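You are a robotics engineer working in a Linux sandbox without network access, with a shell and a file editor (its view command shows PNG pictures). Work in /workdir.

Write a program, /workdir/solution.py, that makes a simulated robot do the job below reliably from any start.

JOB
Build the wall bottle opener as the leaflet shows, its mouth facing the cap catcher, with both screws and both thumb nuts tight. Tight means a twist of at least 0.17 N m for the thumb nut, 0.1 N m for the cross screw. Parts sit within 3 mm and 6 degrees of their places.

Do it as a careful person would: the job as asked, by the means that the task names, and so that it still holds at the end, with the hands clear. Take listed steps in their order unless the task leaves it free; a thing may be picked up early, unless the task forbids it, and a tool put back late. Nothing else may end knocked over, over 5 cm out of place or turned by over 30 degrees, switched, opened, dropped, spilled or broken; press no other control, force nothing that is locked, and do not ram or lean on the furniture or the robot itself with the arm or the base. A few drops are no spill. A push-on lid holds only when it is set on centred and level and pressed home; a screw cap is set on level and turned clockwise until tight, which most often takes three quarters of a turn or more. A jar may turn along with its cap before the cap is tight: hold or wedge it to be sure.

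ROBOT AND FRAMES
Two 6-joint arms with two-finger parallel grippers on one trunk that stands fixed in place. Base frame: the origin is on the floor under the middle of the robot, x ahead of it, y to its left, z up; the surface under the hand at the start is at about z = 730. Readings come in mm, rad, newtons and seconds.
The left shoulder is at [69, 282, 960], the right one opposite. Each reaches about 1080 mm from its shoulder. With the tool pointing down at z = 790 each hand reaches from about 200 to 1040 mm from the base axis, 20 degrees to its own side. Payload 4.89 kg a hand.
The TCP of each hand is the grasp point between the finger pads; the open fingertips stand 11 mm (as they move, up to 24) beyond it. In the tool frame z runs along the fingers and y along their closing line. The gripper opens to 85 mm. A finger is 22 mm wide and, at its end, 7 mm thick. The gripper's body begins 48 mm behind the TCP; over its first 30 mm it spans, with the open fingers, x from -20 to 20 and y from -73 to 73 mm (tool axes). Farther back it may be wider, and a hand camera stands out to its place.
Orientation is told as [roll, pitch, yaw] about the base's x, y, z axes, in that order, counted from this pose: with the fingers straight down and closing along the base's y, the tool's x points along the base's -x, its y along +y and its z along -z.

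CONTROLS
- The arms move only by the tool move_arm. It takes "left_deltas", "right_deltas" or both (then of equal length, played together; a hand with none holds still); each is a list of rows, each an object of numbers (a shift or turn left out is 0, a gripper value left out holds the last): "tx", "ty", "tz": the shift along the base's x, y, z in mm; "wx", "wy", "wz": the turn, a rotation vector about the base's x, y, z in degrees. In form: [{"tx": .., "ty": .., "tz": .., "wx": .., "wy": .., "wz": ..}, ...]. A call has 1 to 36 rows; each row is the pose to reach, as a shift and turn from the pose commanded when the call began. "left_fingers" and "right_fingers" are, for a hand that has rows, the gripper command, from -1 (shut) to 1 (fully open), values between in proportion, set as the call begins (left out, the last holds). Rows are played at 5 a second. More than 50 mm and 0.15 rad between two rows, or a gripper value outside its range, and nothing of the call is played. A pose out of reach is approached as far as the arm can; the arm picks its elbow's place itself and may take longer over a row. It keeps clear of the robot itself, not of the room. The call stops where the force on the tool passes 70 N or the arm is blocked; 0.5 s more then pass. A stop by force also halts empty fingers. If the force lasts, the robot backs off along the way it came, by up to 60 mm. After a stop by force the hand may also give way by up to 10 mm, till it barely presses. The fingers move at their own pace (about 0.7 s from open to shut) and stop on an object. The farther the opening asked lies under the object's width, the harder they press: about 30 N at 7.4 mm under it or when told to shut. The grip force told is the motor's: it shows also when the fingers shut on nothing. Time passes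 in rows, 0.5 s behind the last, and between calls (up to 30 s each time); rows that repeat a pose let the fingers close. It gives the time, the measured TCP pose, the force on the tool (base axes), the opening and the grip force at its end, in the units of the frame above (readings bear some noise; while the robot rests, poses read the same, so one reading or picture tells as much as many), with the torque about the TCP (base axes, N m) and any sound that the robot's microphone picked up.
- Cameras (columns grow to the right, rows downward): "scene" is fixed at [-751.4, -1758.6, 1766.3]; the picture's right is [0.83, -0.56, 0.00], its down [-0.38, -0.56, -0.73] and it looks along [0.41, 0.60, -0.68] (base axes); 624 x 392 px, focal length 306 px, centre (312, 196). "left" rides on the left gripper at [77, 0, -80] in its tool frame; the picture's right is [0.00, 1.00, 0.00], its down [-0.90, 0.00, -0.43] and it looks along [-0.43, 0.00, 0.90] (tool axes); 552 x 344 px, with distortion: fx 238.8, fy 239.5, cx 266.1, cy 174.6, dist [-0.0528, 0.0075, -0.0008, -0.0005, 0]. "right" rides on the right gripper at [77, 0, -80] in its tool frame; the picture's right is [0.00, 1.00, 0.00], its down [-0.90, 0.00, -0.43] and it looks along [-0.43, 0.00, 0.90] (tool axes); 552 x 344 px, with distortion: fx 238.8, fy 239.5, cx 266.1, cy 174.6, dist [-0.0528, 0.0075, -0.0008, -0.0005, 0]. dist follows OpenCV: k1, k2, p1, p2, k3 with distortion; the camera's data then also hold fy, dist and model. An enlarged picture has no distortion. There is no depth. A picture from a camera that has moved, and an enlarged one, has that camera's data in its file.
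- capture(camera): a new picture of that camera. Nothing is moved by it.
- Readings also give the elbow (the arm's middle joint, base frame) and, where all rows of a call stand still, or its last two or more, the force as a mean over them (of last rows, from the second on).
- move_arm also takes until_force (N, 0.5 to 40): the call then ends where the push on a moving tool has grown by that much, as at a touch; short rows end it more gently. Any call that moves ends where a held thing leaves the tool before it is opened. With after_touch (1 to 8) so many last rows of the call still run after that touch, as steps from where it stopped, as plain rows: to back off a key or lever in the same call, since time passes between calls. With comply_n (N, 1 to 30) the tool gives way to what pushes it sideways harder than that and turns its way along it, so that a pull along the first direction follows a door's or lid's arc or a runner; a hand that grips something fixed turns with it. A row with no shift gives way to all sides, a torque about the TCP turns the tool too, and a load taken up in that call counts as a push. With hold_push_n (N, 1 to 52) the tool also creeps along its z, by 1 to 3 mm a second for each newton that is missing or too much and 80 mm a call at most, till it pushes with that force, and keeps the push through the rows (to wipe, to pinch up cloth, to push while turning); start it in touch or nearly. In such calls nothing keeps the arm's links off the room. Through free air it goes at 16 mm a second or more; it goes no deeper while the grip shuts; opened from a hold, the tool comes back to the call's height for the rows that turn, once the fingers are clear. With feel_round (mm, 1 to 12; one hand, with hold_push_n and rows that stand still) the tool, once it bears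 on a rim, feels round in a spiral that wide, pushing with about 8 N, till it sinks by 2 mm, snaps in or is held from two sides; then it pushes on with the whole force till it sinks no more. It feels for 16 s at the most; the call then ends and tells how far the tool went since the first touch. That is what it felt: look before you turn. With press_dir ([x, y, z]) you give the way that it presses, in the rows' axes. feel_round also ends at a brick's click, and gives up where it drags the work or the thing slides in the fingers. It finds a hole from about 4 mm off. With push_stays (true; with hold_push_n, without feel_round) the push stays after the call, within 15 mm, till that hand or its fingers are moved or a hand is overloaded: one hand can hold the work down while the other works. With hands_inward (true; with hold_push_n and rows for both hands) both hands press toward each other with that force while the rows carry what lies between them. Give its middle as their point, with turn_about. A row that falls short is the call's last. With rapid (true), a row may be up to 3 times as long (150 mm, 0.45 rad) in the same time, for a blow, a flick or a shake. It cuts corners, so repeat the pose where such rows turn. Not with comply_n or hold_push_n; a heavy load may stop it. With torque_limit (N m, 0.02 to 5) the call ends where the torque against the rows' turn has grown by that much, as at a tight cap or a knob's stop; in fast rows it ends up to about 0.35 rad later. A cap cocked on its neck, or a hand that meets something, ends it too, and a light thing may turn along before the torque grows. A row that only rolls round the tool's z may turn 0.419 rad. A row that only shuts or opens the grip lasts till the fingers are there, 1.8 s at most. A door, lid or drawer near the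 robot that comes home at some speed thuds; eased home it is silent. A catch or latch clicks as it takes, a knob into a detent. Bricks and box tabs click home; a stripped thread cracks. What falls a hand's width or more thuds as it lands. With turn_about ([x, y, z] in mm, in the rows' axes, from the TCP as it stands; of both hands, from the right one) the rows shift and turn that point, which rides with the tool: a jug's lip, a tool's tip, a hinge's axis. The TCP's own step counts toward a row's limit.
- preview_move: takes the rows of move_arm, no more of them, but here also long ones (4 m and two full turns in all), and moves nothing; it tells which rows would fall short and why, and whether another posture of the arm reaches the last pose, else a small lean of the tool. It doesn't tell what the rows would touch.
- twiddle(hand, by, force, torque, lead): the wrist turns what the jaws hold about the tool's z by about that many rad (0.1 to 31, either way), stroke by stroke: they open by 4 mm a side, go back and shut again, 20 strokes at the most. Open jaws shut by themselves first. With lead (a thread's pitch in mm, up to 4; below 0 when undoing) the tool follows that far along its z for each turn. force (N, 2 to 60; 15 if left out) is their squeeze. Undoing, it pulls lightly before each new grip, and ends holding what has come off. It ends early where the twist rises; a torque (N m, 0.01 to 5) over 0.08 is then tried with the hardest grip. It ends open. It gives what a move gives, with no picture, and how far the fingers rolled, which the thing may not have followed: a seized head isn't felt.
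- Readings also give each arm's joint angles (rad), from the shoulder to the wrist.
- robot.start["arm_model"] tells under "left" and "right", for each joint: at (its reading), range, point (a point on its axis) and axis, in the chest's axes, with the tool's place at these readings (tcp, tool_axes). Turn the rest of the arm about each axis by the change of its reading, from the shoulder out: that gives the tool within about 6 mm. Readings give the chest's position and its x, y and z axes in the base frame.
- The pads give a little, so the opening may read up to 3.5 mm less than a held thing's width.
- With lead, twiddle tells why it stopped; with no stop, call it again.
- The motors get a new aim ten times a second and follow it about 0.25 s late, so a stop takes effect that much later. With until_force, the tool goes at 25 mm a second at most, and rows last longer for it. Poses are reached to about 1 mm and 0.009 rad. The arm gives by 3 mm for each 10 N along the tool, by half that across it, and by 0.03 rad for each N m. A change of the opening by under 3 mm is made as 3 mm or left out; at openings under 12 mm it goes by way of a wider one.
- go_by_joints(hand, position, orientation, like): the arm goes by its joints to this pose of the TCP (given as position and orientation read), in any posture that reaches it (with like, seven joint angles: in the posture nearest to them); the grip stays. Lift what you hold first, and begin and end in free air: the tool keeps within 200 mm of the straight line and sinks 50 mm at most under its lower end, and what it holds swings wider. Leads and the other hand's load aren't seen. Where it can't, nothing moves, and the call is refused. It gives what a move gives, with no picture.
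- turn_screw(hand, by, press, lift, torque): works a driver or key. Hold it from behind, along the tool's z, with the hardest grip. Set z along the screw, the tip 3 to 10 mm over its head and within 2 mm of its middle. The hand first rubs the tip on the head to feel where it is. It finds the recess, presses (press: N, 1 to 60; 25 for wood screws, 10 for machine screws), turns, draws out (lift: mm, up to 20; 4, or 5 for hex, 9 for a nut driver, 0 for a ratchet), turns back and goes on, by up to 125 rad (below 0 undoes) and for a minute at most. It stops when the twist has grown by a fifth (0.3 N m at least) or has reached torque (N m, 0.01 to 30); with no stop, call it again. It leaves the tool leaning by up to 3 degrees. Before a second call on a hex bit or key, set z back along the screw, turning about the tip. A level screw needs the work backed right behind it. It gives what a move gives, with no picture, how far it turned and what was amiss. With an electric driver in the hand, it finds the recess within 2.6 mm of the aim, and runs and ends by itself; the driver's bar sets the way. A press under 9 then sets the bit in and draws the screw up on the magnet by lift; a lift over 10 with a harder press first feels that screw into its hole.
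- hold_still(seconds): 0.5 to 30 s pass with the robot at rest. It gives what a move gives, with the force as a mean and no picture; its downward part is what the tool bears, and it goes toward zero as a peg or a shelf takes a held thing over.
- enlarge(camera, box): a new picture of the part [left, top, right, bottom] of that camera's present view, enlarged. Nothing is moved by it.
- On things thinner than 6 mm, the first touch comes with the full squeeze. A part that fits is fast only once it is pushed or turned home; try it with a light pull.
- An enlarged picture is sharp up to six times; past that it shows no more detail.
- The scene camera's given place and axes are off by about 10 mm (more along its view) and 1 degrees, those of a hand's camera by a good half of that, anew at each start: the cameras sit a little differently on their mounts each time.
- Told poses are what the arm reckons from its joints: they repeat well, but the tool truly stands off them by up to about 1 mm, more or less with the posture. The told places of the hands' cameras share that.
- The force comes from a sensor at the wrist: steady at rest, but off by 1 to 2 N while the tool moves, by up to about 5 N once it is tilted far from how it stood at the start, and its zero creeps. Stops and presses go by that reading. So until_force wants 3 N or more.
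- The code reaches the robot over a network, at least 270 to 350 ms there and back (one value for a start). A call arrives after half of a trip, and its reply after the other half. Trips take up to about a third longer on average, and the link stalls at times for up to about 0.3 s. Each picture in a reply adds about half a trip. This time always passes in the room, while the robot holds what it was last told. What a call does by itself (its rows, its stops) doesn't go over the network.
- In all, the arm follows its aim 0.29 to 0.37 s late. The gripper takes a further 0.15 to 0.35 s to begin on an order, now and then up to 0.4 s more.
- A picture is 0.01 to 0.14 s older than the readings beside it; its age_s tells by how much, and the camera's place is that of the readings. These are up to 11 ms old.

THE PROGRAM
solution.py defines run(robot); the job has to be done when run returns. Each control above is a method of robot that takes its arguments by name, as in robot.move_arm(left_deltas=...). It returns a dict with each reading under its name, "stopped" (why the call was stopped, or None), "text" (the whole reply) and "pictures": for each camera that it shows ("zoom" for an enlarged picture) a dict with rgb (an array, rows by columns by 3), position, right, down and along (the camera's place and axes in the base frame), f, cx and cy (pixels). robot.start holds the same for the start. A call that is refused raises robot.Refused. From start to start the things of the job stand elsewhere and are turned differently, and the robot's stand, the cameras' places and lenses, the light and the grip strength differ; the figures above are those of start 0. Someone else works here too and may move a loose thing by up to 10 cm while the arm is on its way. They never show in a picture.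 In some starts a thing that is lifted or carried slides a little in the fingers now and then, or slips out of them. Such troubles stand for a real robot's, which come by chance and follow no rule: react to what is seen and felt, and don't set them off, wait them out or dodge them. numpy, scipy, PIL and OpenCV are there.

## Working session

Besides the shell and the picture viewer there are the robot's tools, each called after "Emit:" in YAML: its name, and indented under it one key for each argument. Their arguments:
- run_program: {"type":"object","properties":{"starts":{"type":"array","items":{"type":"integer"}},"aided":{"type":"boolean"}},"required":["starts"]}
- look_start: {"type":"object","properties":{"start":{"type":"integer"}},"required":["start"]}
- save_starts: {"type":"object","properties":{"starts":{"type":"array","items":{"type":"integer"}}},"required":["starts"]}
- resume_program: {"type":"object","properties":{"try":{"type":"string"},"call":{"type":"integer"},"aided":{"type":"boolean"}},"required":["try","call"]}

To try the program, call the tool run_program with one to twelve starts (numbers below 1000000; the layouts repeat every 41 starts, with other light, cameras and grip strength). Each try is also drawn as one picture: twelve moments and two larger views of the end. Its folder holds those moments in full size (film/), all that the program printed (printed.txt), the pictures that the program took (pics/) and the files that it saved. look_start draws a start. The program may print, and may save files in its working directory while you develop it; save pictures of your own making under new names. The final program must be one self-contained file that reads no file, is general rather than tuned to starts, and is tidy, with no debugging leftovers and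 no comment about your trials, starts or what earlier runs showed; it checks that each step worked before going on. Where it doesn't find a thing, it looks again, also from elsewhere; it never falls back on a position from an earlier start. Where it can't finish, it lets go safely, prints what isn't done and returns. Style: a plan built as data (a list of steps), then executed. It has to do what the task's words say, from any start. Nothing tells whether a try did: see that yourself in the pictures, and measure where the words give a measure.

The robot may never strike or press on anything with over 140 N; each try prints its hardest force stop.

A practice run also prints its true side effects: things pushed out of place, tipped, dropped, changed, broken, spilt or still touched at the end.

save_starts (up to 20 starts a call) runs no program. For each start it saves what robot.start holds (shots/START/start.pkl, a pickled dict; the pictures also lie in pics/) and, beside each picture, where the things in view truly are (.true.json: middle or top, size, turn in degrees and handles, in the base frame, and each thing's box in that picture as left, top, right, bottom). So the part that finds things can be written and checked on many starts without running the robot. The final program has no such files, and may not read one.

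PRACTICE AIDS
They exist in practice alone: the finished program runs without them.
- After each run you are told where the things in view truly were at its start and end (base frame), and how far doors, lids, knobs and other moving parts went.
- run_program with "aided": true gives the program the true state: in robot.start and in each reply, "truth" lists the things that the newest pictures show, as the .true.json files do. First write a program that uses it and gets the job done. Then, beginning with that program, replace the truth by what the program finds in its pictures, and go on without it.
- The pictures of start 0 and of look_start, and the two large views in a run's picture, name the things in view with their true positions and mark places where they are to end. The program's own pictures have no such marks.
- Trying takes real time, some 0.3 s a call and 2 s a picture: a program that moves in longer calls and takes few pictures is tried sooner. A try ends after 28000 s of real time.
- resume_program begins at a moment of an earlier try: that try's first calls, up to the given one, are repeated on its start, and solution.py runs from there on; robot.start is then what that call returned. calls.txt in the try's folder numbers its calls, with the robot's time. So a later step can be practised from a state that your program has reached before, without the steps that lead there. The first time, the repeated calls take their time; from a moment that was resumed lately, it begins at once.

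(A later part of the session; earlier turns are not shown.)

```bash
cd /workdir && cat src/a_core.py src/b_arm.py
```

```text
"""Builds the wall bottle opener: opener, screws, catcher panels, slats and thumb nuts, in the leaflet's order."""
import itertools
from collections import Counter
from contextlib import suppress
from dataclasses import dataclass, field
from functools import cached_property

import cv2
import numpy as np
from numpy.linalg import inv
from scipy import ndimage
from scipy.spatial.transform import Rotation

# ---------------------------------------------------------------------------------------------------------------------
# Poses (4 x 4 matrices, mm and degrees)
# ---------------------------------------------------------------------------------------------------------------------

TABLE = 730.0
X, Y, Z = np.eye(3)
TOOL_DOWN = np.diag([-1.0, 1.0, -1.0])


class Setback(Exception):
    """An attempt did not work out; the step may be tried again."""


def vec(*values):
    return np.array(values, float)


def unit(v):
    return v / np.maximum(np.linalg.norm(v, axis=-1, keepdims=True), 1e-12)


def dot(a, b):
    return (a * b).sum(-1)


def wrap(angle, period=360.0):
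    return (angle + period / 2) % period - period / 2


def along(heading):
    return vec(np.cos(np.radians(heading)), np.sin(np.radians(heading)), 0)


def heading_of(v):
    return np.degrees(np.arctan2(v[1], v[0]))


def angle_between(a, b):
    return np.degrees(np.arccos(np.clip(unit(a) @ unit(b), -1, 1)))


def turn(rotvec):
    return Rotation.from_rotvec(rotvec, degrees=True).as_matrix()


def rotvec_of(R):
    return Rotation.from_matrix(R).as_rotvec(degrees=True)


def swing(a, b):
    """The least rotation that takes direction a to direction b."""
    return turn(unit(np.cross(a, b)) * angle_between(a, b))


def pose(p=(0, 0, 0), R=np.eye(3)):
    T = np.eye(4)
    T[:3, :3], T[:3, 3] = R, p
    return T


def flat(x, y, z, yaw=0.0):
    return pose((x, y, z), turn(Z * yaw))


def apply(T, points):
    return np.asarray(points, float) @ T[:3, :3].T + T[:3, 3]


def shifted(T, shift):
    """A pose, or a stack of them, moved by a shift or by a stack of shifts."""
    change = np.zeros(np.shape(shift)[:-1] + (4, 4))
    change[..., :3, 3] = shift
    return T + change


def yaw_of(T):
    return heading_of(T[:3, 0])


def tool_axes(yaw=0.0, lean=0.0, toward=0.0):
    """Fingers down and turned by yaw, then leaned so that they point toward a heading."""
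    return turn(-lean * along(toward + 90)) @ turn(Z * yaw) @ TOOL_DOWN


def gap(A, B):
    """The distance and the angle between two poses."""
    return np.linalg.norm(A[:3, 3] - B[:3, 3]), np.linalg.norm(rotvec_of(A[:3, :3] @ B[:3, :3].T))


# ---------------------------------------------------------------------------------------------------------------------
# Arms
# ---------------------------------------------------------------------------------------------------------------------

UPPER_ARM, FOREARM, WRIST_SIDE, WRIST_LINK, WRIST_TO_TCP = 425.0, 392.0, 134.0, 100.0, 242.0
MAX_OPENING = 85.0
CAMERA_MOUNT = pose((77, 0, -80), np.column_stack([Y, unit(vec(-0.9027, 0, -0.4303)), unit(vec(-0.4303, 0, 0.9027))]))


def fingertip(opening):
    """How far the fingertips stand beyond the TCP."""
    return np.interp(opening, [0, 12, 25, 42, 64, 85], [24.3, 24.2, 23.5, 21.6, 17.4, 11.0])


class Hand:
    """One arm with its gripper and camera."""

    def __init__(self, robot, side):
        self.robot, self.side = robot, side
        self.sign = 1 if side == "left" else -1
        self.base = np.array(robot.start["chest position"]) + robot.start["arm_model"][side]["point"][0]
        self.lens_error, self.offset, self.table_colour = np.eye(4), np.zeros(3), None
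        self.load, self.mate = None, None
        self.read(robot.start)
        self.aim = self.pose

    def read(self, reply):
        self.reply = reply
        R = Rotation.from_euler("xyz", reply[self.side + "_orientation"]).as_matrix() @ TOOL_DOWN
        self.pose = pose(reply[self.side + "_position"] - self.offset, R)
        self.force = np.array(reply.get(self.side + "_mean force", reply[self.side + "_wrist_force"]))
        self.opening = reply[self.side + "_opening"]
        self.squeeze = reply[self.side + "_gripper_force"]
        return reply

    @property
    def pads(self):
        """The tool's axes at the point where the fingers pinch their load."""
        return self.pose @ pose(Z * (fingertip(self.load.grip.width) - 6))

    def wrist(self, T):
        """For tool poses: the wrist's middle, the way that the arm heads, and the link that leads to the wrist."""
        middle = T[..., :3, 3] - WRIST_TO_TCP * T[..., :3, 2]
        x, y, _ = np.moveaxis(middle - self.base, -1, 0)
        heading = np.arctan2(y, x) + self.sign * np.arcsin(WRIST_SIDE / np.maximum(np.hypot(x, y), WRIST_SIDE))
        ahead = np.stack([np.cos(heading), np.sin(heading), 0 * heading], -1)
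        return middle, ahead, unit(np.cross(T[..., :3, 2], np.cross(Z, ahead)))

    def roll(self, T):
        link = self.wrist(T)[2]
        return np.degrees(np.arctan2(-dot(T[..., :3, 1], link), -dot(T[..., :3, 0], link)))

    def heading(self, point):
        """The yaw at which the wrist is not rolled, with the fingers down at a point."""
        return heading_of(self.wrist(pose(point, TOOL_DOWN))[1])

    def reaches(self, T, spare=0.0):
        """Whether the joints allow a pose, with the hand clear of its own forearm, the trunk and the other arm."""
        middle, ahead, link = self.wrist(T)
        forearm_end = middle - WRIST_LINK * link - self.base
        stretch = np.hypot(dot(forearm_end, ahead), forearm_end[..., 2])
        bend = np.degrees(np.arctan2(link[..., 2], dot(link, ahead)))
        sideways = self.sign * dot(T[..., :3, 2], np.cross(Z, ahead))
        trunk = 290 + 0.3 * np.maximum(-self.sign * middle[..., 1] - 220, 0)
        return ((270 + spare < stretch) & (stretch < UPPER_ARM + FOREARM - 6 - spare) & (-60 < bend) & (bend < 100)
                & (-0.95 < sideways) & (sideways < 0.77 - spare / 400) & (middle[..., 0] > trunk + spare)
                & (np.abs(self.roll(T)) < 170 - spare / 2))

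    def between(self, A, B, step=45.0, angle_step=8.0):
        """Poses from A to B on a straight line; the hand rolls the way that its wrist allows."""
        lean = rotvec_of(swing(A[:3, 2], B[:3, 2]))
        twist = rotvec_of((turn(lean) @ A[:3, :3]).T @ B[:3, :3])[2]
        shift = B[:3, 3] - A[:3, 3]
        untwisted = pose(B[:3, 3], turn(lean) @ A[:3, :3])
        roll = self.roll(A) + wrap(self.roll(untwisted) - self.roll(A))
        twist -= 360 * round((self.roll(B) - (roll - twist)) / 360)
        count = max(1, int(np.ceil(max(np.linalg.norm(shift) / step, np.hypot(np.linalg.norm(lean), twist) / angle_step))))
        return [pose(A[:3, 3] + s * shift, turn(s * lean) @ A[:3, :3] @ turn(Z * s * twist))
                for s in np.arange(1, count + 1) / count]

    def play(self, poses, opening=None, pressing=False, **options):
        """One call of move_arm through these poses. A hand that falls short of them aims from where it is, unless it is
        meant to be pressing on something."""
        rows = [dict(zip(("tx", "ty", "tz", "wx", "wy", "wz"),
                         map(float, np.r_[T[:3, 3] - self.aim[:3, 3], rotvec_of(T[:3, :3] @ self.aim[:3, :3].T)])))
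                for T in poses]
        options[self.side + "_deltas"] = rows
        if opening is not None:
            options[self.side + "_fingers"] = float(np.clip(2 * opening / MAX_OPENING - 1, -1, 1))
        reply = self.read(self.robot.move_arm(**options))
        DEV.call(self, options, reply)  # DEV
        distance, angle = gap(self.pose, poses[-1])
        self.aim = self.pose if reply["stopped"] or not pressing and (distance > 1.5 or angle > 1) else poses[-1]
        for hand in (self, self.mate):
            if hand.load and f"({hand.side} hand): the held thing left" in (reply["stopped"] or ""):
                hand.lose()
        return reply

    def lose(self):
        load, self.load = self.load, None
        load.thing.pose, load.thing.lost = self.pose @ load.held, True
        self.fingers(load.grip.width + 10)
        raise Setback(f"the {load.thing.kind.name} slipped out of the fingers")

    def follow(self, path, opening=None):
        """Follows poses through free air, and checks that the hand got there."""
        while path:
            count = next((i for i, T in enumerate(path[:36]) if gap(T, self.aim)[1] > 160), 36)
            end = path[:count][-1]
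            reply = self.play(path[:count], opening)
            if not reply["stopped"] and 1.5 < gap(self.pose, end)[0] < 40:
                reply = self.play(self.between(self.aim, end, 10))
            distance, angle = gap(self.pose, end)
            if reply["stopped"] or distance > 4 or angle > 3:
                DEV.short(self, path[:count])  # DEV
                raise Setback(f"the {self.side} hand fell short by {distance:.0f} mm ({reply['stopped']})")
            path, opening = path[count:], None

    def move(self, goal, opening=None, step=25.0):
        self.follow(self.between(self.aim, goal, step), opening)

    def settle(self, goal):
        """Moves to a pose close by, and aims off once if the hand misses it sideways."""
        self.move(goal)
        miss = (goal[:3, 3] - self.pose[:3, 3]) * vec(1, 1, 0)
        if np.linalg.norm(miss) > 0.65:
            self.play([shifted(self.aim, 0.7 * miss)])

    def wiggle(self, width, twist):
        """Presses down lightly and circles outward, so that the load drops into a hole close by."""
        start, k = self.pose, np.arange(26)
        shifts = [width * min(0.3 + i / 25, 1) * along(55 * i) - Z * min(0.5 + i / 10, 1.4) for i in k]
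        path = [pose(start[:3, 3] + shift, turn(Z * twist * np.sin(0.65 * i)) @ start[:3, :3]) for i, shift in zip(k, shifts)]
        self.play(path + [shifted(start, -Z * 1.4)], pressing=True)

    def feel(self, shift, force=4.0, step=4.0):
        """Moves by a shift or till it touches something, and tells whether it did."""
        return bool(self.play(self.between(self.aim, shifted(self.aim, shift), step), until_force=force)["stopped"])

    def fingers(self, opening):
        self.play([self.aim], opening, pressing=True)

    def use(self, skill, **arguments):
        reply = self.read(getattr(self.robot, skill)(hand=self.side, **arguments))
        self.aim = self.pose
        return reply

    def look(self, point=None, span=None):
        """An enlarged picture that shows a span of mm round a point, or all that the fingers leave free."""
        box = vec(106, 4, 426, 204)
        if point is not None:
            lens = self.robot.start["pictures"][self.side]
            size = vec(*lens["rgb"].shape[1::-1])
            p = apply(inv(self.pose @ CAMERA_MOUNT @ self.lens_error), point)
            half = size * np.clip(span * lens["f"] / p[2] / size[1], 1 / 6, 1) / 2
            middle = np.clip(lens["f"] * p[:2] / p[2] + (lens["cx"], lens["cy"]), half, size - half)
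            box = np.r_[middle - half, middle + half]
        reply = self.robot.enlarge(camera=self.side, box=[int(v) for v in box])
        view = View(reply["pictures"]["zoom"], self)
        self.pose = view.tool
        DEV.picture(self, reply)  # DEV
        return view
```

```bash
cd /workdir && cat src/c_view.py
```

```text
# ---------------------------------------------------------------------------------------------------------------------
# Pictures, and fitting known shapes to them
# ---------------------------------------------------------------------------------------------------------------------


def block(x, y, z):
    """A box as its low and its high corner, from its three ranges."""
    return np.array([sorted(x), sorted(y), sorted(z)], float).T


def corners_of(box):
    return np.array(list(itertools.product(*box.T)))


def hidden(points, eye, boxes):
    """Which points lie behind or in one of the boxes, seen from the eye."""
    out = np.zeros(len(points), bool)
    ray = points - eye
    ray = np.where(np.abs(ray) < 1e-9, 1e-9, ray)
    for low, high in boxes:
        a, b = (low - eye) / ray, (high - eye) / ray
        enter, leave = np.minimum(a, b).max(1), np.maximum(a, b).min(1)
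        out |= (enter < leave) & (enter < 1) & (leave > 0)
    return out


def sample(image, uv, border=cv2.BORDER_CONSTANT):
    return cv2.remap(image, uv.astype(np.float32), None, cv2.INTER_LINEAR, borderMode=border)


def finger_boxes(opening, margin=0.0):
    """The fingers and their links, in the tool frame."""
    tip, m = fingertip(opening), margin
    boxes = [block((-20 - m, 20 + m), (-45 - m, 45 + m), (-80, -48 + m))]
    for s in (-1, 1):
        inner = opening / 2 - m
        boxes += [block((-11 - m, 11 + m), (s * inner, s * (opening / 2 + 7.5 + m)), (tip - 38, tip + m)),
                  block((-8 - m, 8 + m), (s * inner, s * (opening / 2 + 14 + m)), (tip - 38, tip - 6 + m)),
                  block((-14 - m, 14 + m), (s * inner, s * (opening / 2 + 27 + m)), (-70, tip - 39 + m)),
                  block((-20 - m, 20 + m), (s * 0.3 * inner, s * (62 + 0.12 * opening + m)), (-80, tip - 56 + m))]
    return boxes


# Colours are logarithms: red over green, green over blue and brightness, counted from the table's colour. Each material
# has a mean, a spread and the correlations between the three.
MATERIALS = {
    "table": ((0, 0, -0.04), (0.014, 0.017, 0.12), (0.5, -0.3, -0.3)),
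    "paper": ((-0.01, -0.03, 0.2), (0.017, 0.018, 0.08), (0.5, -0.1, -0.1)),
    "black": ((0.01, -0.03, -0.83), (0.016, 0.018, 0.14), (0.3, 0, 0)),
    "green": ((-0.38, 0.29, -0.43), (0.045, 0.052, 0.15), (-0.8, 0.5, -0.5)),
    "oak": ((0.23, 0.27, -0.24), (0.03, 0.051, 0.13), (0.5, -0.6, -0.2)),
    "maple": ((0.12, 0.19, -0.11), (0.044, 0.056, 0.29), (0.9, -0.8, -0.8)),
    "walnut": ((0.12, 0.11, -0.63), (0.024, 0.033, 0.23), (0.7, -0.2, -0.1)),
    "redwood": ((0.46, 0.04, -0.73), (0.054, 0.031, 0.14), (0.7, -0.3, -0.3)),
    "red": ((0.9, 0.02, -0.67), (0.144, 0.05, 0.29), (0.8, -0.8, -0.8)),
    "brass": ((0.2, 0.88, -0.52), (0.042, 0.097, 0.27), (0.7, -0.8, -0.6)),
}


def likelihood(colours, material):
    mean, spread, (ab, al, bl) = MATERIALS[material]
    whiten = np.linalg.cholesky(np.linalg.inv(np.outer(spread, spread) * [[1, ab, al], [ab, 1, bl], [al, bl, 1]])).T
    z = cv2.transform(colours, np.column_stack([whiten, -whiten @ mean]))
    return np.float32(np.linalg.det(whiten)) * cv2.pow(1 + cv2.transform(z * z, np.full((1, 3), 0.25)), -3.5)


class View:
    """An undistorted picture from a hand's camera, with the camera's place and what stands in front of it."""

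    def __init__(self, picture, hand):
        self.hand, self.rgb = hand, picture["rgb"].astype(np.float32)
        self.f, self.middle = picture["f"], vec(picture["cx"], picture["cy"])
        axes = Rotation.from_matrix(np.column_stack([picture["right"], picture["down"], picture["along"]])).as_matrix()
        self.reading = pose(hand.pose[:3, 3] + hand.offset, axes @ CAMERA_MOUNT[:3, :3].T)
        self.finger_boxes, self.screens = finger_boxes(hand.opening, 1.0), []
        self.tone = cv2.GaussianBlur(self.rgb + 25, (0, 0), 0.8)
        self.mount()

    def mount(self):
        """Places the camera by what is known of its hand."""
        self.tool = shifted(self.reading, -self.hand.offset)
        self.frame = self.tool @ CAMERA_MOUNT @ self.hand.lens_error

    @cached_property
    def colours(self):
        logs = np.log(cv2.GaussianBlur(self.rgb, (0, 0), 0.7) + 8)
        return cv2.transform(logs, np.array([[1, -1, 0], [0, 1, -1], [1 / 3] * 3]))

    @cached_property
    def likelihoods(self):
        return sum(likelihood(self.colours - self.hand.table_colour, material) for material in MATERIALS)

    def share(self, material, covered):
        """How likely each pixel is to show a material. Steel has no colour of its own: where known things cover the table
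        it is what is grey, and elsewhere what is grey, stands out from its surroundings and glitters."""
        colours = self.colours - self.hand.table_colour
        if material != "steel":
            return likelihood(colours, material) / self.likelihoods
        size, tint = colours.shape[1::-1], np.hypot(colours[..., 0] + 0.015, colours[..., 1] + 0.035)
        scale = self.scale(self.at_height(vec(*size) / 2, TABLE))
        grey = np.exp(-(tint / 0.13) ** 4)
        levels = np.clip(np.where(grey[..., None] > 0.5, colours, (0, 0, -0.2)) * 80 + 128, 0, 255).astype(np.uint8)
        small = cv2.resize(levels, None, None, 0.5 / scale, 0.5 / scale, cv2.INTER_AREA)
        surroundings = (cv2.resize(cv2.medianBlur(small, 13), size).astype(np.float32) - 128) / 80
        contrast = np.minimum(np.linalg.norm((colours - surroundings) * np.float32([10, 10, 3]), axis=-1), 1.5) * grey
        dy, dx = np.array(np.gradient(colours[..., 2])) * scale * cv2.erode(grey, np.ones((3, 3)))
        xx, xy, yy = (cv2.GaussianBlur(product, (0, 0), 3 * scale) for product in (dx * dx, dx * dy, dy * dy))
        glitter = np.clip((xx + yy - np.hypot(xx - yy, 2 * xy)) / 0.05 ** 2, 0, 1)
        if scale > 3:
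            light = cv2.GaussianBlur(colours[..., 2], (0, 0), 0.6)
            grain = cv2.GaussianBlur((light - cv2.GaussianBlur(light, (0, 0), 0.45 * scale)) ** 2, (0, 0), 0.45 * scale)
            contrast = grey * grain ** 2 / (grain ** 2 + max(0.02 ** 2, 6 * np.median(grain)) ** 2)
        on_things = np.exp(-(tint / np.maximum(0.55 * cv2.GaussianBlur(tint, (0, 0), 8 * scale), 0.05)) ** 4)
        return np.minimum(cv2.GaussianBlur(np.maximum(contrast * glitter, covered * on_things), (0, 0), 0.6 * scale), 1)

    def outline(self, screens, margin=0.0):
        """The pixels that show boxes, each given with its pose."""
        mask = np.zeros(self.rgb.shape[:2], np.uint8)
        for T, box in screens:
            corners = apply(T, corners_of(box + [[-margin], [margin]]))
            if self.scale(corners).max() > 0:
                cv2.fillConvexPoly(mask, cv2.convexHull(np.clip(self.project(corners), -9999, 9999).round().astype(np.int32)), 1)
        return mask > 0

    @property
    def eye(self):
        return self.frame[:3, 3]

    def project(self, points):
        p = apply(inv(self.frame), points)
        return self.f * p[..., :2] / np.maximum(p[..., 2:], 1) + self.middle - 0.5

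    def rays(self, pixels):
        xy = (np.asarray(pixels, float) + 0.5 - self.middle) / self.f
        return np.concatenate([xy, np.ones_like(xy[..., :1])], -1) @ self.frame[:3, :3].T

    def at_height(self, pixels, z):
        ray = self.rays(pixels)
        return self.eye + ray * (z - self.eye[2]) / ray[..., 2:]

    def scale(self, point):
        """Pixels for each mm at a point."""
        return self.f / apply(inv(self.frame), point)[..., 2]

    def sees(self, points, border=3):
        uv = self.project(points)
        seen = np.all((uv > border) & (uv < vec(*self.rgb.shape[1::-1]) - 1 - border), axis=1)
        for T, boxes in [(self.tool, self.finger_boxes)] + self.screens:
            seen &= ~hidden(apply(inv(T), points), apply(inv(T), self.eye), boxes)
        return seen

    def steps(self, uv, normal, reach):
        """How strongly the colour changes along each normal, for offsets within the reach."""
        offsets = np.arange(-np.ceil(reach) - 1, np.ceil(reach) + 1.1, 0.5)
        line = uv[:, None] + normal[:, None] * offsets[None, :, None]
        tangent = normal[:, None, ::-1] * vec(1, -1)
        tones = sum(sample(self.tone, line + k * tangent, cv2.BORDER_REPLICATE) for k in (-1.5, 0, 1.5)) / 3
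        change = (tones[:, 2:] - tones[:, :-2]) / ndimage.uniform_filter1d(tones, 25, axis=1, mode="nearest")[:, 1:-1]
        grey = change.mean(2, keepdims=True)
        return offsets[1:-1], np.sqrt(grey[..., 0] ** 2 + 6 * ((change - grey) ** 2).mean(2))


class Shape:
    """The edges of a rigid thing, in its own frame, and the boxes that hide them."""

    def __init__(self, bevel=0.0):
        self.bevel = bevel
        self.rows = np.zeros((0, 4, 3))
        self.boxes = []

    def line(self, a, b, face_a=Z, face_b=Z, spacing=2.5, inset=1.0):
        a, b = vec(*a), vec(*b)
        length = np.linalg.norm(b - a)
        at = np.linspace(inset, length - inset, max(2, int(length / spacing)))
        self.rows = np.r_[self.rows, [[a + s * unit(b - a), unit(b - a), face_a, face_b] for s in at]]

    def ring(self, centre, radius, count=20, face=Z):
        spokes = [along(a) for a in np.arange(count) * 360 / count]
        self.rows = np.r_[self.rows, [[centre + radius * s, np.cross(Z, s), face, face] for s in spokes]]

    def rim(self, x, y, z):
        corners = [(x[0], y[0], z), (x[1], y[0], z), (x[1], y[1], z), (x[0], y[1], z)]
        for a, b in zip(corners, corners[1:] + corners[:1]):
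            self.line(a, b)

    def solid(self, x, y, z, foot=True):
        """The twelve edges of a box, or the eight above its foot."""
        box = block(x, y, z)
        self.boxes.append(box + [[0.2], [-0.2]])
        for axis, i, j in itertools.product(range(3), (0, 1), (0, 1)):
            u, v = (axis + 1) % 3, (axis + 2) % 3
            a, b = box.copy()
            a[u] = b[u] = box[i, u]
            a[v] = b[v] = box[j, v]
            if foot or b[2] > box[0, 2]:
                self.line(a, b, np.eye(3)[u] * (2 * i - 1), np.eye(3)[v] * (2 * j - 1))

    def edges(self, eye):
        """The points and directions of the edges that show from an eye."""
        points, tangents, face_a, face_b = self.rows.transpose(1, 0, 2)
        a, b = dot(unit(eye - points), face_a), dot(unit(eye - points), face_b)
        shows = (np.maximum(a, b) > 0.05) & ~hidden(points, eye, self.boxes)
        share = np.where(np.minimum(a, b) > 0, 0.5, (a > b) == (a + b > 0))[:, None]
        cut = self.bevel * (dot(face_a, face_b) < 0.5)[:, None] * (share * face_a + (1 - share) * face_b)
        return (points - cut)[shows], tangents[shows]


class Round:
    """The edges of a turned thing, from its outline: (radius, height) from the foot up. Rings are further circles, as
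    (radius, height, the way their face looks)."""

    def __init__(self, outline, rings=(), spacing=1.0):
        self.outline, self.spacing = np.array(outline, float), spacing
        slope = unit(np.diff(self.outline, axis=0))
        self.normals = slope[:, ::-1] * vec(1, -1)
        circles = [(*self.outline[i + 1], self.normals[i], self.normals[i + 1])
                   for i in range(len(slope) - 1) if slope[i] @ slope[i + 1] < 0.85]
        circles += [(r, z, vec(*face), vec(*face)) for r, z, face in rings]
        self.rows = np.array([[r * s + z * Z, np.cross(Z, s), a[0] * s + a[1] * Z, b[0] * s + b[1] * Z]
                              for r, z, a, b in circles
                              for s in map(along, np.linspace(0, 360, max(10, int(6 * r / spacing)), endpoint=False))])

    def edges(self, eye):
        points, tangents, face_a, face_b = self.rows.transpose(1, 0, 2)
        sight = unit(eye - points)
        shows = np.maximum(dot(sight, face_a), dot(sight, face_b)) > 0.05
        points, tangents = [points[shows]], [tangents[shows]]
        for a, b, (out, up) in zip(self.outline, self.outline[1:], self.normals):
            length = np.linalg.norm(b - a)
            cosine = (a[0] * out - (eye[2] - a[1]) * up) / max(out * np.hypot(*eye[:2]), 1e-9)
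            if abs(cosine) < 1 and length > 1.5 * self.spacing:
                for sign in (-1, 1):
                    spoke = along(heading_of(eye) + sign * np.degrees(np.arccos(cosine)))
                    ends = np.array([r * spoke + z * Z for r, z in (a, b)])
                    count = int(length / self.spacing * 1.5)
                    points.append(ends[0] + np.outer((np.arange(count) + 0.5) / count, ends[1] - ends[0]))
                    tangents.append(np.tile(unit(ends[1] - ends[0]), (count, 1)))
        points, tangents = np.concatenate(points), np.concatenate(tangents)
        path = points[:, None] + unit(eye - points)[:, None] * (self.spacing * np.arange(1, 25))[:, None]
        radius = np.interp(path[..., 2], *self.outline.T[::-1], left=0, right=0)
        shows = ~np.any(np.hypot(path[..., 0], path[..., 1]) < radius - 0.3, axis=1)
        return points[shows], tangents[shows]


class Assembly:
    """The edges of things that are fitted together, as far as they do not hide each other. Members are pairs of a kind and
    its place."""

    def __init__(self, members):
        self.members = members

    def edges(self, eye):
        shown = []
        for kind, place in self.members:
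            points, tangents = kind.shape.edges(apply(inv(place), eye))
            points, tangents = apply(place, points), tangents @ place[:3, :3].T
            covered = np.zeros(len(points), bool)
            for other, back in ((other, inv(T)) for other, T in self.members if T is not place):
                covered |= hidden(apply(back, points), apply(back, eye), [box for _, box in other.bulk])
            shown.append((points[~covered], tangents[~covered]))
        return map(np.concatenate, zip(*shown))


def nudge(T, delta):
    return T @ pose(delta[:3], turn(delta[3:]))


def match_edges(view, shape, T, reach):
    """Finds the picture's edge across each edge point of the shape, within so many mm."""
    points, tangents = shape.edges(apply(inv(T), view.eye))
    seen = view.sees(apply(T, points))
    points, tangents = points[seen], tangents[seen]
    if len(points) == 0:
        return points, np.zeros((0, 2)), np.zeros(0), np.zeros(0)
    uv = view.project(apply(T, points))
    normal = unit(view.project(apply(T, points + 0.2 * tangents)) - uv)[:, ::-1] * vec(1, -1)
    reach = max(reach * view.scale(apply(T, points.mean(0))), 2.0)
    offsets, step = view.steps(uv, normal, reach)
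    peaks = (step[:, 1:-1] >= step[:, :-2]) & (step[:, 1:-1] > step[:, 2:])
    worth = np.sqrt(step[:, 1:-1]) * peaks * np.exp(-(offsets[1:-1] / reach) ** 2)
    best, row = worth.argmax(1) + 1, np.arange(len(uv))
    before, peak, after = step[row, best - 1], step[row, best], step[row, best + 1]
    offset = offsets[best] + 0.25 * (after - before) / np.maximum(2 * peak - before - after, 1e-6)
    weight = np.clip((peak - 0.012) / 0.05, 0, 1) * peaks[row, best - 1]
    return points, normal, (uv * normal).sum(1) + offset * (weight > 0), weight


@dataclass
class Fit:
    pose: np.ndarray
    support: float
    count: int


FLAT, LEVEL, FREE = (50, 50, 0, 0, 0, 50), (50, 50, 50, 0, 0, 50), (50,) * 6


def fit(views, shape, start, slack=FLAT, reaches=(5, 3, 2, 1, 0.7), about=None, lens_slack=(0,) * 6):
    """Moves a shape till its edges lie on the pictures' edges. Slack is the likely error of the start along and about
    the axes of a frame, the shape's own if none is given; with lens_slack the camera's place on its hand is found too."""
    about = start if about is None else about
    inner = inv(about) @ start
    sigma = vec(*slack, *lens_slack)
    free = np.flatnonzero(sigma)
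    frames = [view.frame for view in views]
    delta = np.zeros(12)

    def placed(d):
        return nudge(about, d[:6]) @ inner

    def misses(d, matches):
        out, T = [], placed(d)
        for view, frame, (points, normal, target, _) in zip(views, frames, matches):
            view.frame = nudge(frame, d[6:]) if any(lens_slack) else frame
            out.append((view.project(apply(T, points)) * normal).sum(1) - target)
        return np.concatenate(out)

    for reach in reaches:
        matches = [match_edges(view, shape, placed(delta), reach) for view in views]
        weight = np.concatenate([m[3] for m in matches])
        if len(weight) < 8:
            return Fit(start, 0.0, 0)
        pixel = np.concatenate([np.full(len(m[3]), view.scale(start[:3, 3])) for view, m in zip(views, matches)])
        slope = np.column_stack([misses(delta + 0.01 * np.eye(12)[i], matches) for i in free])
        miss = misses(delta, matches)
        slope = (slope - miss[:, None]) / 0.01
        change = np.zeros(len(free))
        for width in (1.0, 0.6, 0.4, 0.3, 0.3):
            trust = weight / (1 + ((miss + slope @ change) / np.maximum(width * reach * pixel, 0.5)) ** 2) ** 2
            trust /= np.maximum(pixel / 3, 1) ** 2
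            normal_matrix = slope.T @ (slope * trust[:, None]) + np.diag(sigma[free] ** -2.0)
            change = -np.linalg.solve(normal_matrix, slope.T @ (trust * miss) + delta[free] / sigma[free] ** 2)
        delta[free] += change
        miss = misses(delta, matches)
    agrees = np.abs(miss) < np.maximum(0.5 * reaches[-1] * pixel, 0.9)
    return Fit(placed(delta), float(np.mean(agrees * np.minimum(2 * weight, 1))), len(miss))
```

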